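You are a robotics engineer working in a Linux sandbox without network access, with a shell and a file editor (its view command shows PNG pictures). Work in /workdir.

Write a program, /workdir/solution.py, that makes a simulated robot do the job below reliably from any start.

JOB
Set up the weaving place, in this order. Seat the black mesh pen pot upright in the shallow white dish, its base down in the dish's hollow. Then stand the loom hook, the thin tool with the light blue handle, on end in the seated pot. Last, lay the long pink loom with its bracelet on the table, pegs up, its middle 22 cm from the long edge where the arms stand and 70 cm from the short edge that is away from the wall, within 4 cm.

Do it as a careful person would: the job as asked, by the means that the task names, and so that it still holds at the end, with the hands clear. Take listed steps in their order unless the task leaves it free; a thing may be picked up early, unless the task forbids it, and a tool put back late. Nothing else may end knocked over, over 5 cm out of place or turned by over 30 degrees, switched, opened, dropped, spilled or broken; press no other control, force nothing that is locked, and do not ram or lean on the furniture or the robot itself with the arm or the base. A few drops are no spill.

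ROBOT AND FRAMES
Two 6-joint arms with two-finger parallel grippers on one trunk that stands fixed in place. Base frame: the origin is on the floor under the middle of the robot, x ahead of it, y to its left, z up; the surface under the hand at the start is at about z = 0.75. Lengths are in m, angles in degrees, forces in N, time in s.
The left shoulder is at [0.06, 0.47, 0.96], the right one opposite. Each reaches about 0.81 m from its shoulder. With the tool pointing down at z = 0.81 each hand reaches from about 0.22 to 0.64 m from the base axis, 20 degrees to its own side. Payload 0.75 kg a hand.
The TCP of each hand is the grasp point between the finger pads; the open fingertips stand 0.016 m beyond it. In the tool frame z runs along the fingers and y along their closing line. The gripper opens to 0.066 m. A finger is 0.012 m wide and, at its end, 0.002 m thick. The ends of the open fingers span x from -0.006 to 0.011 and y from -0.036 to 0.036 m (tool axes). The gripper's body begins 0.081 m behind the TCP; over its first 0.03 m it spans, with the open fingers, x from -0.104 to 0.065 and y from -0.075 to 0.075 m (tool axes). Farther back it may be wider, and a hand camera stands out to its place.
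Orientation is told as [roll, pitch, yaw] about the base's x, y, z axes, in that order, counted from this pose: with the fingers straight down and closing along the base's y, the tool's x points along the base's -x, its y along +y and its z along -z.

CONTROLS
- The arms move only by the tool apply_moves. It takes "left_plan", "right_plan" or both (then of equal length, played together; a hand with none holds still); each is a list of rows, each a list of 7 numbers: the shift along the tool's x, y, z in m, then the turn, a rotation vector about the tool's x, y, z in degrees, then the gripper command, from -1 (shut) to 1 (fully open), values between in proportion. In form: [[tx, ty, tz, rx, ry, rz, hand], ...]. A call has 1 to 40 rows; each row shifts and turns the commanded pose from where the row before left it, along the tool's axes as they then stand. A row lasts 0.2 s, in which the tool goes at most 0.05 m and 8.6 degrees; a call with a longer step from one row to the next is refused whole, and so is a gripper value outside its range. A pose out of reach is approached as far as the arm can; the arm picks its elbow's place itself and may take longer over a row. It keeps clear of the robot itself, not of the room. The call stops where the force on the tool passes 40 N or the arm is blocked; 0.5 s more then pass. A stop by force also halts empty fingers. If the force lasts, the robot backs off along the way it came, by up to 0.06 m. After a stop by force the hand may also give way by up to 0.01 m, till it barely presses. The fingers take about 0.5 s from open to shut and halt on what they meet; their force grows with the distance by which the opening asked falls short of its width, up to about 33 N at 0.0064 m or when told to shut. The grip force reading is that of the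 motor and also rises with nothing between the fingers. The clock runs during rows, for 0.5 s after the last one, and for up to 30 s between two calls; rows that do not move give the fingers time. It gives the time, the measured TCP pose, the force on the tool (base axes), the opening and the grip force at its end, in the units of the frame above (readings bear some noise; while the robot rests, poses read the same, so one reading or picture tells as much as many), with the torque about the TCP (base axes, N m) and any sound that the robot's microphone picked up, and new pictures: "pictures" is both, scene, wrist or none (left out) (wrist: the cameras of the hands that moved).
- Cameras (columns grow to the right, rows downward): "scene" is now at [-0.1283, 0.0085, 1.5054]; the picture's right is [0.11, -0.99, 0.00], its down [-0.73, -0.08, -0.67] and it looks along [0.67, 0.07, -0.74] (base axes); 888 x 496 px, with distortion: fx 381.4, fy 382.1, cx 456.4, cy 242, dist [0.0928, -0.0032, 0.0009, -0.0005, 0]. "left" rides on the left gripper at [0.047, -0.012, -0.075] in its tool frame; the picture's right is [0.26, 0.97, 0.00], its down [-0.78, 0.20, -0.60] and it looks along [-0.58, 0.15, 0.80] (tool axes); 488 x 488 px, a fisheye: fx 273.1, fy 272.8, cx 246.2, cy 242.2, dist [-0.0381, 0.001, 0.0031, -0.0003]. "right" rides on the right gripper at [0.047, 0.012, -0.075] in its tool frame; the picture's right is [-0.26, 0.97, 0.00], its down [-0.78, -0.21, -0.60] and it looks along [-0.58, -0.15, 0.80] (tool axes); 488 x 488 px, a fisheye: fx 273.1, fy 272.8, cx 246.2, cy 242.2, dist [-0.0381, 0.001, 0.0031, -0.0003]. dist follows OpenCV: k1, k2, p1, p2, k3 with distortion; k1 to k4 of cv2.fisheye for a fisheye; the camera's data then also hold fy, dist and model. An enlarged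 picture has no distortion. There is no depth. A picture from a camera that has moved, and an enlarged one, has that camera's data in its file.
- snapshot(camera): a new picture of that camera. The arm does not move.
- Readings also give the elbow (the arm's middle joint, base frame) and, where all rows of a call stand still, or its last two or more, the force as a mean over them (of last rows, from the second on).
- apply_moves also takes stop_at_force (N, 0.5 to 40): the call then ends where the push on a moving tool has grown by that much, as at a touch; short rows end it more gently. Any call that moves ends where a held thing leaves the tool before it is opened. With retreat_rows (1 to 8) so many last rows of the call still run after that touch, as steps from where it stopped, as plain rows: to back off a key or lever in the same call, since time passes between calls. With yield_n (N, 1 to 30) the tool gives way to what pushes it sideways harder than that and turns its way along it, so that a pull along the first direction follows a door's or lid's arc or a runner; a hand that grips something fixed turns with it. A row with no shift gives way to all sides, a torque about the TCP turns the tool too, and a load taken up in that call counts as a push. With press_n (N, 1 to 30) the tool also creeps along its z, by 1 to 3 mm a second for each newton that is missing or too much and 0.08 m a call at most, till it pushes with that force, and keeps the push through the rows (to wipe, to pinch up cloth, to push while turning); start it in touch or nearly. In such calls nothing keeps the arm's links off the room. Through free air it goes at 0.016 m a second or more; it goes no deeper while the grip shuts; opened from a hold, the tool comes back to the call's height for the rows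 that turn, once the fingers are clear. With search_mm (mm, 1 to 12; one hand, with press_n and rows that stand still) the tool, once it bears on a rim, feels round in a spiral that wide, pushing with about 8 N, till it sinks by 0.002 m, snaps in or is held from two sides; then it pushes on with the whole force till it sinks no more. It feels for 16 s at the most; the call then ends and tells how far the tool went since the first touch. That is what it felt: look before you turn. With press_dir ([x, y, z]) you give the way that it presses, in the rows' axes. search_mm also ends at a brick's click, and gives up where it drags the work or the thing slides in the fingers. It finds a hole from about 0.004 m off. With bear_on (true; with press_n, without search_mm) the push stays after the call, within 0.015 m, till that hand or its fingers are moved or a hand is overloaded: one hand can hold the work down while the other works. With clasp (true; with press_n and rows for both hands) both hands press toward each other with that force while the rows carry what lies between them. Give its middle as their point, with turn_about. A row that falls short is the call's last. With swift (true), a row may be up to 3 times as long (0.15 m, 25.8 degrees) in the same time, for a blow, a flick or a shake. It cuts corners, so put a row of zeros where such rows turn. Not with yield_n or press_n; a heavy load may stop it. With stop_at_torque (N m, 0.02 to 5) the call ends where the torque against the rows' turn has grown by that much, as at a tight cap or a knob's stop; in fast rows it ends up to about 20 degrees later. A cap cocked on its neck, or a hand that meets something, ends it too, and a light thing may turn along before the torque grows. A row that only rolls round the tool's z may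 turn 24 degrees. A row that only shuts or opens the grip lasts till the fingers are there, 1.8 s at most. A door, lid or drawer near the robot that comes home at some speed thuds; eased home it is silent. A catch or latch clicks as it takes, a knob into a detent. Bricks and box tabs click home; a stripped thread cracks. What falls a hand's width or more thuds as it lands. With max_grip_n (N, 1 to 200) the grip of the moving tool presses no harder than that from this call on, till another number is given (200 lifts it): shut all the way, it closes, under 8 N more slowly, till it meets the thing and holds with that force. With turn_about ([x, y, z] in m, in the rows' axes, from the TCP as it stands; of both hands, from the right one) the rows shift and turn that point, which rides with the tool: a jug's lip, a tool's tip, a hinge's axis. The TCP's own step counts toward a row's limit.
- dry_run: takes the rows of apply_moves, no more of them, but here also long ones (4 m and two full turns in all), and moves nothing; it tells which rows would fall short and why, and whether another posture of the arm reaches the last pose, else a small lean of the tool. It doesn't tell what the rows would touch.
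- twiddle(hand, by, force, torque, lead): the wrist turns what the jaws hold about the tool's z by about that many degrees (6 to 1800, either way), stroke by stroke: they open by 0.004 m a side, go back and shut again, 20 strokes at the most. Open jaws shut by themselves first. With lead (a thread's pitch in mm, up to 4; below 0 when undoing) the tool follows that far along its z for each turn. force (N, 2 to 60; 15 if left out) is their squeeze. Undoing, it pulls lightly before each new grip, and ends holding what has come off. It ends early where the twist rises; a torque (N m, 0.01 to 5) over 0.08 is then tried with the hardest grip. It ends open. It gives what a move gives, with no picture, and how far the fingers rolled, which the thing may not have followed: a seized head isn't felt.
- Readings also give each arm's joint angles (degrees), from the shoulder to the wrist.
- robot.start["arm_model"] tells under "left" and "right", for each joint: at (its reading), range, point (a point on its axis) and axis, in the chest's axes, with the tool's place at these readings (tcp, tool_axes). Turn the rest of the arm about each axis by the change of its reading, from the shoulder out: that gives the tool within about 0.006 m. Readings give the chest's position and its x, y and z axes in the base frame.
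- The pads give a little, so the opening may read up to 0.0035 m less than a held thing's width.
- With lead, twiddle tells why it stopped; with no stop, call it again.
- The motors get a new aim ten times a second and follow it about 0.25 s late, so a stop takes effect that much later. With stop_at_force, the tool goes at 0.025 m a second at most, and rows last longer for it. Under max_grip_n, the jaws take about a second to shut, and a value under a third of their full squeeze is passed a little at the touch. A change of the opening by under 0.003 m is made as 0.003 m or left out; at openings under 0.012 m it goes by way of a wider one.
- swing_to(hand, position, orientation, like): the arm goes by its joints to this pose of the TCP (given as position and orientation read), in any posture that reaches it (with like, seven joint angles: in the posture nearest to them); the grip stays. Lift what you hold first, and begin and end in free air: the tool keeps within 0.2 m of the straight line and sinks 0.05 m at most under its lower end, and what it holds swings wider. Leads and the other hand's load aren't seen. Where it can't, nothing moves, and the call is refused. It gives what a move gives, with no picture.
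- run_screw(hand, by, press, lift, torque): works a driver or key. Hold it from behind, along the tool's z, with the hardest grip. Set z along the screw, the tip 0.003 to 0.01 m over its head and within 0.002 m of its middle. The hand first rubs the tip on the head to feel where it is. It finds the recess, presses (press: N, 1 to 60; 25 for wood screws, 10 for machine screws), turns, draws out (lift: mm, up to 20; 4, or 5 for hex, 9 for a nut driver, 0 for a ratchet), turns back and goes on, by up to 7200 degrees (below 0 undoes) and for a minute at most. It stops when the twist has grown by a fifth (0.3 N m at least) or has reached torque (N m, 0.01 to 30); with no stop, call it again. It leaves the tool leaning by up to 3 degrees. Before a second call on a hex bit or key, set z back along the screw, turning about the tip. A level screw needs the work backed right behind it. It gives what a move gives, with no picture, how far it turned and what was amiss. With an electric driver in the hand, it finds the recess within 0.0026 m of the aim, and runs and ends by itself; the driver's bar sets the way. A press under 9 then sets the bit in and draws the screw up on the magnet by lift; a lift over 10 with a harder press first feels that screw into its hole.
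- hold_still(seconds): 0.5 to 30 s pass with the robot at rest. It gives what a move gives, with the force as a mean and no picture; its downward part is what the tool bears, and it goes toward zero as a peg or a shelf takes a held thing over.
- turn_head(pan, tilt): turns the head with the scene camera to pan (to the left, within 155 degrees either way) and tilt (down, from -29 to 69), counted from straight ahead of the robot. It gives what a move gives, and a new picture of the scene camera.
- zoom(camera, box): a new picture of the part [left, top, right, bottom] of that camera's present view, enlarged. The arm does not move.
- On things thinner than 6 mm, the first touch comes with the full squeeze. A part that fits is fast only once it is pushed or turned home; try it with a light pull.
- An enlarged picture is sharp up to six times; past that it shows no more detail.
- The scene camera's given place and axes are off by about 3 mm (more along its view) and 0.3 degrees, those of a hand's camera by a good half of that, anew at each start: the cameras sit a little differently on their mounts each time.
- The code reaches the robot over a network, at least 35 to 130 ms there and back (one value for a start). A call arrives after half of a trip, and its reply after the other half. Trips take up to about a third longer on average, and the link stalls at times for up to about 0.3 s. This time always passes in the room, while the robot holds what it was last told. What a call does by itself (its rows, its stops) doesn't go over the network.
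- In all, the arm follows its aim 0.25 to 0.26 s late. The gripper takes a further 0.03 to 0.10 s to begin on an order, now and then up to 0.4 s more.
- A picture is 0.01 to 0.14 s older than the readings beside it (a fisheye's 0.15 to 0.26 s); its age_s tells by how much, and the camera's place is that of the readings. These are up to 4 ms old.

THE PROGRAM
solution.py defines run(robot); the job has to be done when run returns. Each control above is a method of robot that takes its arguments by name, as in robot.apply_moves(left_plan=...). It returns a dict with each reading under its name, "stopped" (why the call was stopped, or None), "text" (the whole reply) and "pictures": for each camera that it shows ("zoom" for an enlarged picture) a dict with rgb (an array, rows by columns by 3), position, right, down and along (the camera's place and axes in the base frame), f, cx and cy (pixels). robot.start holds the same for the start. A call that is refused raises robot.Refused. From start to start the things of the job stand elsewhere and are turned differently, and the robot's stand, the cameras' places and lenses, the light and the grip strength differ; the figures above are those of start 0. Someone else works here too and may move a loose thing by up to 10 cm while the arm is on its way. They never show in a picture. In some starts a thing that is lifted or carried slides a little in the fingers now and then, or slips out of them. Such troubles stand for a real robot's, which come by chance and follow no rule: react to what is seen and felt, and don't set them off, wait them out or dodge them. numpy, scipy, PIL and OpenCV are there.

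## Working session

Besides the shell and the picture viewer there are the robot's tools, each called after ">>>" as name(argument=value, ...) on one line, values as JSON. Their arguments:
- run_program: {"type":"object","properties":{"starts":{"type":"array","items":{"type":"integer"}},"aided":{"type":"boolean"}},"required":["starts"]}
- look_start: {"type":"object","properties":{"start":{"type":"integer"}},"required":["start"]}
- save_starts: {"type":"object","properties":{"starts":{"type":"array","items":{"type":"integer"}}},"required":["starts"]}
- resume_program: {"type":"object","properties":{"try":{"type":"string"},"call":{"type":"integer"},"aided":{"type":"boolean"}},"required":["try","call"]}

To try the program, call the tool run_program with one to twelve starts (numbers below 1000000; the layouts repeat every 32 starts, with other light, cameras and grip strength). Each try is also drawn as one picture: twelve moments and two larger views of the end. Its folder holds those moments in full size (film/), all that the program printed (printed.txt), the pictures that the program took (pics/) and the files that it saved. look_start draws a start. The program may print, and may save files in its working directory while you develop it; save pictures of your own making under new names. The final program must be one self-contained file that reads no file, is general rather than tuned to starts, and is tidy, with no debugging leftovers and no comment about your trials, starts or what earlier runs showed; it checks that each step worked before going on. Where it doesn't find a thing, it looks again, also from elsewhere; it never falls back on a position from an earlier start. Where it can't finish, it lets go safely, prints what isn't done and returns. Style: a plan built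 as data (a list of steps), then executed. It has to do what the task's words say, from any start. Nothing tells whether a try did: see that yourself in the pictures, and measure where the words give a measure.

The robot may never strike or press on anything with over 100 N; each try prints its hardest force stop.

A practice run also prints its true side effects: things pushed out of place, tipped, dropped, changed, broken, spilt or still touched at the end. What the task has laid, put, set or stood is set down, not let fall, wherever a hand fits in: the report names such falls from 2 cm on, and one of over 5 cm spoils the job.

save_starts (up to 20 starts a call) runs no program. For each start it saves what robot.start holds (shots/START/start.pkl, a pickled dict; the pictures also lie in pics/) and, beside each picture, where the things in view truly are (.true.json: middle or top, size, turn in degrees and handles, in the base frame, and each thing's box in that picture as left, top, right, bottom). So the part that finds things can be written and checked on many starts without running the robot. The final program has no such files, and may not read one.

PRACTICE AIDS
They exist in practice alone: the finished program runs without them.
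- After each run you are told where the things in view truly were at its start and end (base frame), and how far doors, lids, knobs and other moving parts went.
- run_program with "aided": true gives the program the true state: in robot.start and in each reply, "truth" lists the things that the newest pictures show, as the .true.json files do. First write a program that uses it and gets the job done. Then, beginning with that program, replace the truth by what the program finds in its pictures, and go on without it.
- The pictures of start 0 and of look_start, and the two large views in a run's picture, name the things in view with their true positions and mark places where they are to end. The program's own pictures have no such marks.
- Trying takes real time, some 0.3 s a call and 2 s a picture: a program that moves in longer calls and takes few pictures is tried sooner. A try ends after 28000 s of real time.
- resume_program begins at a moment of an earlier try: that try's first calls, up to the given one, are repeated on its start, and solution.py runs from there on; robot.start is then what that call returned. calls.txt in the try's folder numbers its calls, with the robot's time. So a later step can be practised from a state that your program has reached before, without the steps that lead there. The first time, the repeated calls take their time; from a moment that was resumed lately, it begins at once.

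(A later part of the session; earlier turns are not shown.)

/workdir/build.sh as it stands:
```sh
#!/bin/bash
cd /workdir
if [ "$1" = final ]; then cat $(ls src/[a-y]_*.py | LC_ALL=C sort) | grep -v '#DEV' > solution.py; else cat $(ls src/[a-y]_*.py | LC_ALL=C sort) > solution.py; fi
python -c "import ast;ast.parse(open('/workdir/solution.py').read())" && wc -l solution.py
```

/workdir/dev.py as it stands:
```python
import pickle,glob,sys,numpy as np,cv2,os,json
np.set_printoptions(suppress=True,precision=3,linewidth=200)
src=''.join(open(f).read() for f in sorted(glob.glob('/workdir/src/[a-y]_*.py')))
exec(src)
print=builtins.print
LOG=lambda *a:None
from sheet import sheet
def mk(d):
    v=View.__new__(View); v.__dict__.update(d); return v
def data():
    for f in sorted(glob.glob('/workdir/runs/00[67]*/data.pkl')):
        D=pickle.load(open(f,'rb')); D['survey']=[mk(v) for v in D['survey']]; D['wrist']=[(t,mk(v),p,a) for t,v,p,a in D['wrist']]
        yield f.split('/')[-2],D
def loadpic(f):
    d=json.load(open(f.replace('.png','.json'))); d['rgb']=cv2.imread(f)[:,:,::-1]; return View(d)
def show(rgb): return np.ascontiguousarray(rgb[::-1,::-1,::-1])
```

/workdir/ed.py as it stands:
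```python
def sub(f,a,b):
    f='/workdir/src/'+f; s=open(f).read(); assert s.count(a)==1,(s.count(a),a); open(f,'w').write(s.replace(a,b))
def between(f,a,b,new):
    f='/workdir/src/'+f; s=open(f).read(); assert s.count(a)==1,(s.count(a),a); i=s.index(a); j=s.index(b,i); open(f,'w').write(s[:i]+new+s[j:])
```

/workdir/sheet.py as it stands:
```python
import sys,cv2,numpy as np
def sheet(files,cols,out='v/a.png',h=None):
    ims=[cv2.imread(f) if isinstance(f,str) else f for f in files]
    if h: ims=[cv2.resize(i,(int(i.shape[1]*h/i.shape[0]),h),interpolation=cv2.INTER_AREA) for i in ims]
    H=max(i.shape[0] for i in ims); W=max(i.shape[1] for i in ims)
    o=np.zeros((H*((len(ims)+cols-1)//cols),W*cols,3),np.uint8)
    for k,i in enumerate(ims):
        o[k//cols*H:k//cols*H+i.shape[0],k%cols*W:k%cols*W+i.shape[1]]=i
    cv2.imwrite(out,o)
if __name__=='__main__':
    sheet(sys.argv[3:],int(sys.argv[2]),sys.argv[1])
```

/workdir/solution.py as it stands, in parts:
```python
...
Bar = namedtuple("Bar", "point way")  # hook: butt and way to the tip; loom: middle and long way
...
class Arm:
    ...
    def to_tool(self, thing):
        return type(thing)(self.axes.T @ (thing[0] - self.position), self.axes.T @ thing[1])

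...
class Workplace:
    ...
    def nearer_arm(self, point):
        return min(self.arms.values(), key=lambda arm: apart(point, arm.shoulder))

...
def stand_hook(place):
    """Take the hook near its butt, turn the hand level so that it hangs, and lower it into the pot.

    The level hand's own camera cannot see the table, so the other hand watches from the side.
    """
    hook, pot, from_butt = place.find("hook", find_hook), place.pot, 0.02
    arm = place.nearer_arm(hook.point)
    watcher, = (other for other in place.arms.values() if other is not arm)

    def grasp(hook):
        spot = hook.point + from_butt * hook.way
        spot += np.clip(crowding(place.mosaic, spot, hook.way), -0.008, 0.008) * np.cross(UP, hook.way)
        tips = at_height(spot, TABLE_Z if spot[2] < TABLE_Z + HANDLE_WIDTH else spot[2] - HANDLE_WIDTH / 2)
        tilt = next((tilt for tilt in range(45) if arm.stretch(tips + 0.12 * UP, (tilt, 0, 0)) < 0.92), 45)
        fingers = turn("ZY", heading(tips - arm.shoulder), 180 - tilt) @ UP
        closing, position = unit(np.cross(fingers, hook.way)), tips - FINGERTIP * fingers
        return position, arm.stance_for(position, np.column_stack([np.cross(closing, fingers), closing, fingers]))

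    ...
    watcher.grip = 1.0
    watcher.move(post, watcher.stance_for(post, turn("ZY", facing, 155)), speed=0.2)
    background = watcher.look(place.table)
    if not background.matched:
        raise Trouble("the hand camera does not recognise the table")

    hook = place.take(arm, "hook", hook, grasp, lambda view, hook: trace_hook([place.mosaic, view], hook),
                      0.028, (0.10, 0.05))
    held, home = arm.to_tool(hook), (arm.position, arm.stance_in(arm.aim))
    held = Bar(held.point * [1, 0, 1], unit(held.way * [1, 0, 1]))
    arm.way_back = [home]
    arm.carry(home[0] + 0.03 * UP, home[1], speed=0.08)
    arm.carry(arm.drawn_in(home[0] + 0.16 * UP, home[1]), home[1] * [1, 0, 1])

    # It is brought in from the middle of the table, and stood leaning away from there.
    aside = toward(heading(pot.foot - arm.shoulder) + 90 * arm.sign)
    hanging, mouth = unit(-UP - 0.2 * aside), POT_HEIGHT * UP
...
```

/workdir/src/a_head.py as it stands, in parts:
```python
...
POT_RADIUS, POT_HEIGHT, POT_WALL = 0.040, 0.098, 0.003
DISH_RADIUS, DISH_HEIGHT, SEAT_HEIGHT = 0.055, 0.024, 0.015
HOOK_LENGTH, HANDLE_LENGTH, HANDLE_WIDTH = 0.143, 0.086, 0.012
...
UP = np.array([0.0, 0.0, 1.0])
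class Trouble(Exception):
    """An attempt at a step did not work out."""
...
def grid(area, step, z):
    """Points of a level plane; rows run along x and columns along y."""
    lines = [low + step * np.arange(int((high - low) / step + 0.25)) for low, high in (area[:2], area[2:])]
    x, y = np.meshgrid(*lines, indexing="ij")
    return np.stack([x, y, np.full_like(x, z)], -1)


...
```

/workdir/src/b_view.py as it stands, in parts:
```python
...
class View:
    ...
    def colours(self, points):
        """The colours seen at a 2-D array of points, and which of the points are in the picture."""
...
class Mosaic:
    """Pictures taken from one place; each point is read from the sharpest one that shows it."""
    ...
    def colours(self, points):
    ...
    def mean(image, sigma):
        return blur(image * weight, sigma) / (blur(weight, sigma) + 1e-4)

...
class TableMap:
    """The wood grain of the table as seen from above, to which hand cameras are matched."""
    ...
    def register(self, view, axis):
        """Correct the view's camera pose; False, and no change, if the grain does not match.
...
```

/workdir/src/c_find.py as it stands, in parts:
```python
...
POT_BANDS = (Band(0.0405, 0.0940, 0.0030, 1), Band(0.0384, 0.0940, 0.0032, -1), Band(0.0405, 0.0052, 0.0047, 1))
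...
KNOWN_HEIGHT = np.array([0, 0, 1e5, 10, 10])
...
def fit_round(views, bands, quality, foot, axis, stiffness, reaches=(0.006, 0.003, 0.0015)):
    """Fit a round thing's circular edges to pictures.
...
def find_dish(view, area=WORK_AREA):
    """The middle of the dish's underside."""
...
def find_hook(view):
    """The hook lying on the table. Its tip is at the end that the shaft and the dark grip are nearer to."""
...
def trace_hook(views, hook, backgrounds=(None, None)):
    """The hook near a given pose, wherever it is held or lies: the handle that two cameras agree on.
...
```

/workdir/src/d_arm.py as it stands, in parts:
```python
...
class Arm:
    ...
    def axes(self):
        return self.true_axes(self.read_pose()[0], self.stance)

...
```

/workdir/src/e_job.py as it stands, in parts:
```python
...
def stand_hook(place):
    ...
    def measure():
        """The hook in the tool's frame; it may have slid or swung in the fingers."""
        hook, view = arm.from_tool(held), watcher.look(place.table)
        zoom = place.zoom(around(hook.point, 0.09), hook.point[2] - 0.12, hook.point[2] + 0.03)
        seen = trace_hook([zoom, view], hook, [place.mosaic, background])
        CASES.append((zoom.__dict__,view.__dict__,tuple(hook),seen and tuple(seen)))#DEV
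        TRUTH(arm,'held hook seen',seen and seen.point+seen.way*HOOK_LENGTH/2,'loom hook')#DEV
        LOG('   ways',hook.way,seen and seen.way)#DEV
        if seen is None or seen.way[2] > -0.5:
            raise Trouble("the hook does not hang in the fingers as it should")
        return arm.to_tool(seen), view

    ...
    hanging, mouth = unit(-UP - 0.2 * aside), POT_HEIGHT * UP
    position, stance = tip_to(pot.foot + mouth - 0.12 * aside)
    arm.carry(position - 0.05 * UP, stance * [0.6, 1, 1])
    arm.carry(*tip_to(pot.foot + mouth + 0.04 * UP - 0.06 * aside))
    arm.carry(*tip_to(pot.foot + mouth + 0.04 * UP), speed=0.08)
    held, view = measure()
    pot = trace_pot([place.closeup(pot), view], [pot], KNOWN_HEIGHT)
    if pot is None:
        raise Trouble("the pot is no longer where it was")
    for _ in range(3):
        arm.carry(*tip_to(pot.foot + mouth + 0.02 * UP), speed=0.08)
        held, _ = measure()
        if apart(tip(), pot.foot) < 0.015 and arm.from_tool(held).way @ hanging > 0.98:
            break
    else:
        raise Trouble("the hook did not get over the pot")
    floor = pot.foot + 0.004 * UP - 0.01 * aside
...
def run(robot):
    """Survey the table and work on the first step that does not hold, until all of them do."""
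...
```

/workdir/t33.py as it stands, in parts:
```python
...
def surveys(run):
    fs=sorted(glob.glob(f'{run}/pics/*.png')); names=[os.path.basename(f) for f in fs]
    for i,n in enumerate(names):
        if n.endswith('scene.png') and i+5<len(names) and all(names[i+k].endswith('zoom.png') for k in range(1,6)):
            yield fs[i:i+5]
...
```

View /workdir/v/a.png

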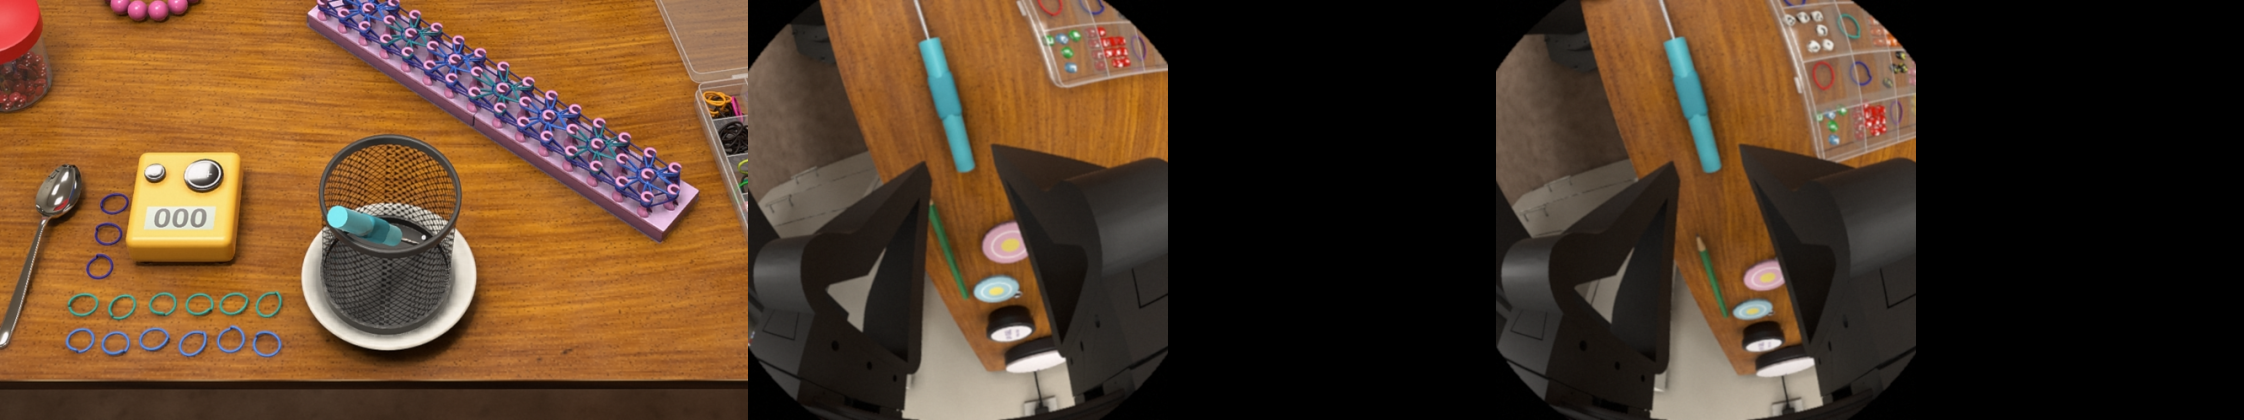

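```bash
cd /workdir && cat > t37.py <<'E'
exec(open('dev.py').read())
p='runs/019_start120/pics/'
fs=sorted(glob.glob(p+'*.png')); names=[os.path.basename(f) for f in fs]
ims=[]
for i,n in enumerate(names):
    if n.endswith('scene.png') and i+5<len(names) and all(names[i+k].endswith('zoom.png') for k in range(1,6)):
        m=Mosaic([loadpic(f) for f in fs[i:i+5]]); h=find_hook(m); print(n,h)
        if h is not None: ims.append(show(m.colours(grid((0.27,0.47,-0.56,-0.24),0.0007,0.756))[0])); T=TableMap(m); M=m; H=h
    elif n.endswith('right.png') and 60<int(n[:3])<101:
        v=loadpic(fs[i]); ok=T.register(v,v.axes[:,2]); print('  ',n,ok,v.position,trace_hook([M,v],H))
sheet(ims,3)
E
python t37.py; head -c 600 runs/019_start120/calls.txt
```

```text
005_scene.png Bar(point=array([ 0.369, -0.451,  0.756]), way=array([-0.03,  1.  ,  0.  ]))
051_scene.png Bar(point=array([ 0.369, -0.451,  0.756]), way=array([-0.032,  0.999,  0.   ]))
   063_right.png True [ 0.331 -0.394  1.069] Bar(point=array([ 0.366, -0.453,  0.756]), way=array([-0.026,  1.   ,  0.002]))
   065_right.png True [ 0.381 -0.385  0.945] Bar(point=array([ 0.366, -0.452,  0.755]), way=array([-0.026,  1.   ,  0.002]))
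   068_right.png True [ 0.378 -0.383  0.895] Bar(point=array([ 0.366, -0.452,  0.755]), way=array([-0.025,  1.   ,  0.001]))
083_scene.png Bar(point=array([ 0.361, -0.401,  0.756]), way=array([-0.045,  0.999,  0.   ]))
   095_right.png True [ 0.323 -0.343  1.07 ] Bar(point=array([ 0.358, -0.404,  0.756]), way=array([-0.039,  0.999, -0.   ]))
   097_right.png True [ 0.374 -0.335  0.944] Bar(point=array([ 0.358, -0.402,  0.755]), way=array([-0.038,  0.999, -0.001]))
   100_right.png True [ 0.37  -0.334  0.894] Bar(point=array([ 0.358, -0.402,  0.755]), way=array([-0.04 ,  0.999,  0.003]))
134_scene.png None
171_scene.png None
1 1.5 s swing_to
2 3.3 s swing_to
3 4.5 s turn_head
4 5.7 s hold_still
5 5.8 s snapshot
6 5.9 s zoom
7 6.1 s zoom
8 6.2 s zoom
9 6.4 s zoom
10 7.9 s zoom
11 15.8 s apply_moves
12 16.6 s apply_moves
13 19.4 s apply_moves
14 20.2 s apply_moves
15 20.9 s zoom
16 23.1 s apply_moves
17 24.0 s apply_moves
18 24.6 s zoom
19 27.0 s apply_moves
20 28.6 s apply_moves
21 30.1 s apply_moves
22 31.7 s apply_moves
23 33.7 s apply_moves
24 34.6 s apply_moves
25 35.2 s zoom
26 38.1 s apply_moves
27 42.0 s apply_moves
28 42.8 s apply_moves
29 43.5 s zoom
30 46.4 s apply_moves
31 47.2 s apply_moves
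32 47.9 s zo
```

View /workdir/v/a.png

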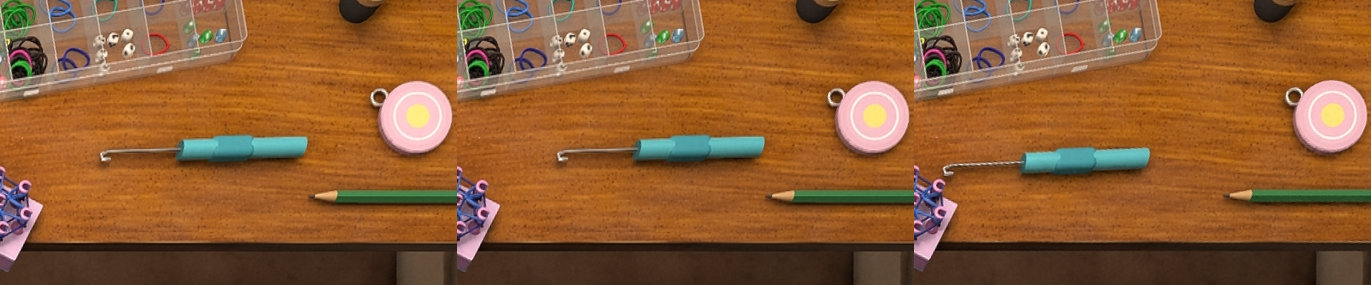

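```bash
cd /workdir && grep -n "def stand_hook" -A75 src/e_job.py | grep -n "DEV" | cut -c1-260; grep -h "held\|hook" runs/017_start31/log.txt | head -20 | cut -c1-220
```

```text
13:202-        LOG('   crowding',crowding(place.mosaic, hook.point + from_butt * hook.way, hook.way))#DEV
25:214-        CASES.append((zoom.__dict__,view.__dict__,tuple(hook),seen and tuple(seen)))#DEV
26:215-        TRUTH(arm,'held hook seen',seen and seen.point+seen.way*HOOK_LENGTH/2,'loom hook')#DEV
27:216-        LOG('   ways',hook.way,seen and seen.way)#DEV
52:241-    TRUTH(arm,'hook taken',hook.point+hook.way*HOOK_LENGTH/2,'loom hook')#DEV
   TRUTH held pot est-true [-5.3  5.1 -0.3] tilt 4 yaw 93.0 [0.796, 0.901]
   TRUTH held pot est-true [-5.4  4.4  0.6] tilt 0 yaw 74.0 [0.794, 0.893]
   TRUTH held pot est-true [-6.5  4.   0.1] tilt 1 yaw 76.0 [0.775, 0.875]
Going to stand the loom hook in the pot.
   hook votes -19.437 -20.888 0.088
   trace_hook [((511), (524), 524, 89), ((542), (545), 545, 88)] [-2.031 -2.217 -1.853] [-0.112  0.006 -0.632]
   trace_hook [((511), (516), 534, 88), ((558), (560), 601, 89)] [0.08  0.673 0.149] [-0.165  0.004  0.852]
   TRUTH hook taken est-true [-5.6  6.4 -1.6] tilt 0 yaw -91.0 [0.75, 0.762]
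   trace_hook [((188), (188), 188, 100), ((529), (533), 533, 87)] [15.987 -7.199 -0.005] [1.22  0.95  0.142]
   TRUTH held hook seen est-true [-5.9  5.8  0.2] tilt 89 yaw -34.0 [0.899, 1.043]
   trace_hook [((191), (191), 191, 101), ((537), (537), 537, 89)] [-0.089 -0.439  0.297] [ 0.193 -0.185  0.053]
   TRUTH held hook seen est-true [-5.8  5.8  1.9] tilt 88 yaw -40.0 [0.879, 1.023]
   trace_hook [((147), (147), 147, 104), ((469), (470), 470, 90)] [ 1.485 -0.369  0.014] [ 0.418  1.096 -0.024]
   TRUTH held hook seen est-true [-7.3  7.4  0.9] tilt 88 yaw -41.0 [0.813, 0.957]
   TRUTH hook down est-true [-7.9  7.7  0.7] tilt 87 yaw -44.0 [0.766, 0.91]
```

```bash
cd /workdir && python - <<'E'
from ed import *
sub('e_job.py','''        if seen is None or seen.way[2] > -0.5:
            raise Trouble("the hook does not hang in the fingers as it should")
''','''        LOG('   from butt',seen and (arm.position - seen.point) @ seen.way)#DEV
        if seen is None or seen.way[2] > -0.5:
            raise Trouble("the hook does not hang in the fingers as it should")
        if HOOK_LENGTH - (arm.position - seen.point) @ seen.way < POT_HEIGHT + 0.008:
            raise Trouble("the hook is held too low to reach the pot's floor")
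''')
import glob,os
for r in sorted(glob.glob('/workdir/runs/01[2-9]_*')):
    t=open(r+'/printed.txt').read()+(open(r+'/log.txt').read() if os.path.exists(r+'/log.txt') else '')
    if 'pot is no longer' not in t: continue
    n=[os.path.basename(f)[4:-4] for f in sorted(glob.glob(r+'/pics/*.png'))][5:]
    i=n.index('scene') if 'scene' in n else len(n)
    print(os.path.basename(r),sum(x in('left','right') for x in n[:i]),end='; ')
E
```

```text
012_start7 2; 013_start1 2; 013_start10 1; 013_start7 2; 015_start29 0; 016_start12 0; 016_start13 0; 017_start31 0; 017_start58 0; 018_start103 3; 018_start105 3; 018_start106 3; 018_start107 3; 018_start111 3; 019_start116 3; 019_start121 3; 
```

```bash
cd /workdir && cat > t38.py <<'E'
exec(open('dev.py').read())
import sys, multiprocessing as mp
cv2.setNumThreads(1)
def checks(run):
    fs=sorted(glob.glob(f'{run}/pics/*.png')); names=[os.path.basename(f) for f in fs]; out=[]; side='?'
    for i,n in enumerate(names):
        if n.endswith('scene.png') and i+5<len(names) and all(names[i+k].endswith('zoom.png') for k in range(1,6)):
            m=Mosaic([loadpic(fs[i+k]) for k in range(5)]); cu=loadpic(fs[i+5]); dish=find_dish(m)
            foot,axis,parts=fit_round([cu],POT_BANDS,blackness,dish+SEAT_HEIGHT*UP,UP,KNOWN_HEIGHT,(0.008,0.005,0.003,0.0015))
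            if parts.mean()>0.21: out.append('%s(%4.1f,%4.1f)'%(side,*np.degrees(axis[:2])))
        elif i>3 and 'scene' not in n and 'zoom' not in n: side=n[4]
    return run[5:]+' '+' '.join(out)
if __name__=='__main__':
    with mp.Pool(2) as P: print('\n'.join(P.map(checks,[r for a in sys.argv[1:] for r in sorted(glob.glob(f'runs/{a}_*'))])))
E
OMP_NUM_THREADS=1 python t38.py 018 019
```

```text
018_start100 l(-4.9,-0.8) l(-4.6, 3.3) l(-0.1, 0.3) l(-0.8, 0.1) r(-0.6,-0.0)
018_start101 l(-1.5, 0.1) l(-1.9,-0.2) r(-1.5, 0.1)
018_start102 l(-0.8, 1.4) l(-1.1, 1.0) r(-1.1, 1.2)
018_start103 r(-3.4,-4.6) l(-0.7, 0.5) l(-1.8, 0.2) r(-0.2, 0.7)
018_start104 l(-1.2,-0.5) l(-2.0,-0.3) r(-0.7, 0.5)
018_start105 r( 1.0,-1.0) l(-1.0,-2.0) r(-0.3,-1.4)
018_start106 r(-1.6,-1.3) l(-1.5,-1.4) r(-0.6,-0.7)
018_start107 l( 0.6,-0.6) l( 0.5,-0.6) r( 0.7,-0.7)
018_start108 l( 0.5,-1.3) l( 0.4,-1.5) r( 0.1,-0.7)
018_start109 l(-0.8,-2.3) l(-3.0,-1.7) r(-1.7,-1.5)
018_start110 r( 1.0,-0.8) l(-0.4,-0.1) r( 2.1,-1.3)
018_start111 r(-0.0,-0.2) l(-1.9,-0.9) r(-0.6,-0.1)
019_start112 r(-2.6,-2.4) l(-2.9,-4.0) r(-3.5,-2.9)
019_start113 r(-1.6,-2.9) l(-3.7,-1.9) r(-1.4,-2.9)
019_start114 l(-0.9, 0.2) l(-1.9,-1.2) r(-0.6, 0.1)
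019_start115 r( 0.9,-0.3) l(-1.4,-0.6) r( 0.1,-0.5)
019_start116 l(-0.6,-2.2) l(-2.6,-1.2) r(-2.6,-1.0)
019_start117 l(-0.4, 1.3) l(-2.0, 0.4) r(-1.1, 1.1)
019_start118 l( 1.4,-1.9) l(-0.9,-1.4) r( 0.7,-0.9)
019_start119 l( 1.4, 0.7) l( 0.9, 0.4) r( 1.1, 0.5)
019_start120 l( 0.4,-0.0) r(-0.0,-0.0) l(-1.0,-0.3) r( 0.3, 0.1)
019_start121 l(-3.4,-1.2) l(-3.5,-1.3) r(-2.5,-0.7)
019_start122 r( 1.4, 1.6) l( 0.6, 1.6) r( 0.8, 1.5)
019_start123 l(-0.1, 0.1) l(-1.9,-0.8) r(-0.6,-0.4)
```

```bash
cd /workdir && ./build.sh && python - <<'E'
s=open('/workdir/solution.py').read()
a="        spot = hook.point + from_butt * hook.way\n"
assert s.count(a)==1
s=s.replace(a,"        spot = hook.point + (from_butt + wrong) * hook.way\n")
a="    arm = place.nearer_arm(hook.point)\n"
assert s.count(a)==1
s=s.replace(a,a+"    wrong = 0 if hasattr(place,'tried') else 0.05; place.tried = True\n")
a="    held, home = arm.to_tool(hook)"
assert s.count(a)==1
s=s.replace(a,"    hook = Bar(hook.point + wrong * hook.way, hook.way)\n"+a)
open('/workdir/solution.py','w').write(s)
E
```

```text
1225 solution.py
```

>>> run_program(starts=[123,104,122], aided=true)

```text
start 123: the program ran to its end; ended at 259 s after 193 calls; force stops 0; side effects: none; picture: runs/020_start123/film.png
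truly, at the start (base frame, m): pen pot middle [0.561, 0.079, 0.799], turned -16.0 degrees; dish top [0.36, 0.025, 0.758], turned -90.0 degrees; loom hook middle [0.341, -0.355, 0.756], turned 66.0 degrees; pot top [0.561, 0.079, 0.754], turned -16.0 degrees; pink peg loom middle [0.37, -0.118, 0.765], turned -27.0 degrees; craft table top [0.58, -0.19, 0.75], turned -90.0 degrees; bead scale middle [0.45, 0.535, 0.759], turned 90.0 degrees; starburst bracelet middle [0.37, -0.12, 0.774], turned -27.0 degrees; bead scale tare button middle [0.536, 0.59, 0.769], slid to -0.0 (shut 0.0, open 0.002); bead dish middle [0.36, 0.025, 0.762], turned -90.0 degrees; clear bead box middle [0.475, -0.295, 0.76], turned -80.0 degrees; dial middle [0.66, 0.59, 0.798], turned to 0.0 degrees (shut 0.0, open 355.0); kitchen timer middle [0.66, 0.59, 0.767], turned 90.0 degrees; blue lid middle [0.535, 0.385, 0.813], turned -90.0 degrees; bead bowl middle [0.385, 0.36, 0.773], turned -90.0 degrees; rubber band middle [0.325, 0.102, 0.751]
truly, at the end (base frame, m): pen pot middle [0.36, 0.026, 0.814], turned -41.0 degrees; dish top [0.36, 0.026, 0.758], turned -90.0 degrees; loom hook middle [0.356, 0.03, 0.828], turned -45.0 degrees; pot top [0.36, 0.025, 0.769], turned -41.0 degrees; pink peg loom middle [0.517, -0.042, 0.765], turned -40.0 degrees; craft table top [0.58, -0.19, 0.75], turned -90.0 degrees; pencil middle [0.33, -0.53, 0.753], turned 180.0 degrees; clay pendant middle [0.388, -0.524, 0.753], turned -30.0 degrees; bead bowl middle [0.385, 0.36, 0.773], turned -90.0 degrees; felt dauber middle [0.465, -0.49, 0.782], turned -90.0 degrees; clay pendant middle [0.37, -0.604, 0.753], turned -130.0 degrees; bead scale middle [0.45, 0.535, 0.759], turned 90.0 degrees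; gel pot lid middle [0.375, -0.675, 0.775], turned 90.0 degrees; blue lid middle [0.535, 0.385, 0.813], turned -90.0 degrees; pot of glazing gel middle [0.375, -0.675, 0.763], turned 90.0 degrees; tub of blue beads middle [0.535, 0.385, 0.783], turned -90.0 degrees
truly, parts that move: bead scale tare button slides from 0 (shut) to 2 (open) mm: -0 at the start, -0 to -0 on the way, -0 at the end; dial turns from 0 (shut) to 355 (open) degrees: 0 at the start, 0 to 0 on the way, 0 at the end; clear key slides from 0 (shut) to 2 (open) mm: -0 at the start, -0 to -0 on the way, -0 at the end; count key slides from 0 (shut) to 2 (open) mm: -0 at the start, -0 to -0 on the way, -0 at the end; ink pad lid turns from 0 (shut) to 180 (open) degrees: 180 at the start, 180 to 180 on the way, 180 at the end
Trouble: the hook is held too low to reach the pot's floor

start 104: the program ran to its end; ended at 283 s after 208 calls; force stops 0; side effects: none; picture: runs/020_start104/film.png
truly, at the start (base frame, m): pen pot middle [0.57, 0.033, 0.799], turned 123.0 degrees; dish top [0.36, 0.025, 0.758], turned -90.0 degrees; loom hook middle [0.336, -0.37, 0.756], turned -116.0 degrees; pot top [0.57, 0.033, 0.754], turned 123.0 degrees; pink peg loom middle [0.37, -0.118, 0.765], turned -27.0 degrees; craft table top [0.58, -0.19, 0.75], turned -90.0 degrees; count key middle [0.434, 0.148, 0.78], slid to -0.0 (shut 0.0, open 0.002); clear key middle [0.436, 0.18, 0.78], slid to -0.0 (shut 0.0, open 0.002); rubber band middle [0.328, 0.124, 0.751]; rubber band middle [0.326, 0.147, 0.751]; rubber band middle [0.354, 0.124, 0.751]; rubber band middle [0.353, 0.145, 0.751]; rubber band middle [0.325, 0.102, 0.751]; rubber band middle [0.328, 0.171, 0.751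]; rubber band middle [0.354, 0.102, 0.751]; rubber band middle [0.353, 0.169, 0.751]
truly, at the end (base frame, m): pen pot middle [0.36, 0.024, 0.814], turned 85.0 degrees; dish top [0.36, 0.024, 0.758], turned -91.0 degrees; loom hook middle [0.356, 0.029, 0.828], turned -47.0 degrees; pot top [0.362, 0.023, 0.769], turned 85.0 degrees; pink peg loom middle [0.52, -0.035, 0.765], turned -35.0 degrees; craft table top [0.58, -0.19, 0.75], turned -90.0 degrees; pencil middle [0.33, -0.53, 0.753], turned 180.0 degrees; clay pendant middle [0.388, -0.524, 0.753], turned -30.0 degrees; bead bowl middle [0.385, 0.36, 0.773], turned -90.0 degrees; felt dauber middle [0.465, -0.49, 0.782], turned -90.0 degrees; clay pendant middle [0.37, -0.604, 0.753], turned -130.0 degrees; bead scale middle [0.45, 0.535, 0.759], turned 90.0 degrees; gel pot lid middle [0.375, -0.675, 0.775], turned 90.0 degrees; blue lid middle [0.535, 0.385, 0.813], turned -90.0 degrees; pot of glazing gel middle [0.375, -0.675, 0.763], turned 90.0 degrees; tub of blue beads middle [0.535, 0.385, 0.783], turned -90.0 degrees
truly, parts that move: count key slides from 0 (shut) to 2 (open) mm: -0 at the start, -0 to -0 on the way, -0 at the end; clear key slides from 0 (shut) to 2 (open) mm: -0 at the start, -0 to -0 on the way, -0 at the end; ink pad lid turns from 0 (shut) to 180 (open) degrees: 180 at the start, 180 to 180 on the way, 180 at the end
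Trouble: the pot is no longer where it was
Trouble: the hook is held too low to reach the pot's floor

start 122: the program ran to its end; ended at 280 s after 219 calls; force stops 0; side effects: none; picture: runs/020_start122/film.png
truly, at the start (base frame, m): pen pot middle [0.594, -0.091, 0.799], turned -50.0 degrees; dish top [0.41, 0.025, 0.758], turned -90.0 degrees; loom hook middle [0.373, -0.368, 0.756], turned -96.0 degrees; pot top [0.594, -0.091, 0.754], turned -50.0 degrees; pink peg loom middle [0.42, -0.118, 0.765], turned -27.0 degrees; craft table top [0.63, -0.19, 0.75], turned -90.0 degrees; rubber band middle [0.375, 0.102, 0.751]; bead dish middle [0.41, 0.025, 0.762], turned -90.0 degrees; rubber band middle [0.378, 0.124, 0.751]; rubber band middle [0.404, 0.102, 0.751]; rubber band middle [0.404, 0.124, 0.751]; rubber band middle [0.376, 0.147, 0.751]; rubber band middle [0.403, 0.145, 0.751]; count key middle [0.484, 0.148, 0.78], slid to -0.0 (shut 0.0, open 0.002); rubber band middle [0.378, 0.171, 0.751]; rubber band middle [0.403, 0.169, 0.751]
truly, at the end (base frame, m): pen pot middle [0.41, 0.025, 0.814], turned -27.0 degrees; dish top [0.41, 0.025, 0.758], turned -91.0 degrees; loom hook middle [0.403, 0.02, 0.828], turned -6.0 degrees; pot top [0.411, 0.025, 0.769], turned -27.0 degrees; pink peg loom middle [0.569, -0.042, 0.765], turned -38.0 degrees; craft table top [0.63, -0.19, 0.75], turned -90.0 degrees; pencil middle [0.38, -0.53, 0.753], turned 180.0 degrees; clay pendant middle [0.438, -0.525, 0.753], turned -30.0 degrees; bead bowl middle [0.435, 0.36, 0.773], turned -90.0 degrees; clay pendant middle [0.42, -0.604, 0.753], turned -130.0 degrees; felt dauber middle [0.515, -0.49, 0.782], turned -90.0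 degrees; bead scale middle [0.5, 0.535, 0.759], turned 90.0 degrees; gel pot lid middle [0.425, -0.675, 0.775], turned 90.0 degrees; pot of glazing gel middle [0.425, -0.675, 0.763], turned 90.0 degrees; blue lid middle [0.585, 0.385, 0.813], turned -90.0 degrees; rubber band middle [0.377, 0.217, 0.751]
truly, parts that move: count key slides from 0 (shut) to 2 (open) mm: -0 at the start, -0 to -0 on the way, -0 at the end; clear key slides from 0 (shut) to 2 (open) mm: -0 at the start, -0 to -0 on the way, -0 at the end
Trouble: the hook is held too low to reach the pot's floor
Trouble: the right arm stopped: stopped in row 9 (right hand): the held thing left the tool; the commanded pose is now the measured one
```

```bash
cd /workdir && ./build.sh final && grep -h "from butt\|Trouble\|Going" runs/020_*/log.txt | cut -c1-120
```

```text
1177 solution.py
Going to seat the pen pot in the dish.
Trouble: the pot is no longer where it was
Going to seat the pen pot in the dish.
Going to stand the loom hook in the pot.
   from butt 0.066
Trouble: the hook is held too low to reach the pot's floor
Going to stand the loom hook in the pot.
   from butt 0.015
   from butt 0.015
   from butt 0.014
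Going to lay the loom in its place.
Going to seat the pen pot in the dish.
Going to stand the loom hook in the pot.
   from butt 0.075
Trouble: the hook is held too low to reach the pot's floor
Going to stand the loom hook in the pot.
   from butt 0.021
   from butt 0.021
   from butt 0.021
Going to lay the loom in its place.
Trouble: the right arm stopped: stopped in row 9 (right hand): the held thing left the tool; the commanded pose is now t
Going to lay the loom in its place.
Going to seat the pen pot in the dish.
Going to stand the loom hook in the pot.
   from butt 0.077
Trouble: the hook is held too low to reach the pot's floor
Going to stand the loom hook in the pot.
   from butt 0.028
   from butt 0.027
   from butt 0.027
Going to lay the loom in its place.
```

```bash
cd /workdir && python - <<'E'
import glob,re,numpy as np
Z=[]
for f in sorted(glob.glob('runs/01[5-7]_*/log.txt')+glob.glob('runs/020_*/log.txt')):
    L=open(f).read().split('\n')
    for i,l in enumerate(L):
        if 'hook taken' in l:
            n=next((m for m in L[i+1:i+4] if 'trace_hook' in m),None)
            if n:
                v=re.findall(r'\[([-\d\. e]+)\]',n); Z.append([float(x) for x in v[0].split()])
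print(np.sort(np.array(Z)[:,2]).round(0))
E
```

```text
Traceback (most recent call last):
  File "<stdin>", line 10, in <module>
IndexError: too many indices for array: array is 1-dimensional, but 2 were indexed
```

```bash
cd /workdir && python - <<'E'
import glob,re,numpy as np
Z=[]
for f in sorted(glob.glob('runs/01[5-7]_*/log.txt')):
    L=open(f).read().split('\n')
    for i,l in enumerate(L):
        if 'hook taken' in l:
            n=next((m for m in L[i+1:i+12] if 'trace_hook' in m),None)
            if n:
                v=re.findall(r'\[([-\d\. e]+)\]',n); Z.append([float(x) for x in v[0].split()])
print(len(Z)); print(np.sort(np.array(Z)[:,2]).round(0))
E
grep -A6 "hook taken" runs/017_start31/log.txt | cut -c1-170
```

```text
24
[-6. -5. -4. -3. -3. -2. -2. -2. -2. -2. -2. -2. -1. -0. -0.  1.  1.  4.
  4.  5.  6.  8.  8. 12.]
   TRUTH hook taken est-true [-5.6  6.4 -1.6] tilt 0 yaw -91.0 [0.75, 0.762]
   move 110.5 right [ 0.333 -0.296  0.798] [ -0.2   2.1 -57.6] err [ 0.4  0.6 -0.3] [ 0.1 -0.1  0.2] open 0.01
   move 112.7 right [ 0.333 -0.296  0.928] [ -0.2   0.  -57.6] err [-1.2 -0.2 -0.4] [0.2 0.4 0.1] open 0.01
   move 117.1 right [ 0.429 -0.03   0.932] [ 54.8   0.  -12.7] err [ 1.2 -0.6 -0.1] [-0.1 -0.1  0.1] open 0.01
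   move 119.9 right [ 0.379 -0.001  1.022] [ 90.1   0.  -12.8] err [ 0.2 -1.5 -2.7] [-0.2 -0.2 -0.2] open 0.01
   move 121.7 right [0.328 0.029 1.023] [ 88.9   0.  -12.8] err [-0.1  0.5 -1.9] [-0.4  0.2  0.1] open 0.01
   look left True [-7.601 -1.579  3.301] [ 0.937 -1.554  1.23 ]
```

```bash
cd /workdir && python - <<'E'
from ed import *
sub('e_job.py','@ seen.way < POT_HEIGHT + 0.008:','@ seen.way < POT_HEIGHT:')
E
./build.sh final && python lint.py; cp solution.py final_021.py; diff final_019.py solution.py
```

```text
1177 solution.py
1028a1029,1030
>         if HOOK_LENGTH - (arm.position - seen.point) @ seen.way < POT_HEIGHT:
>             raise Trouble("the hook is held too low to reach the pot's floor")
```

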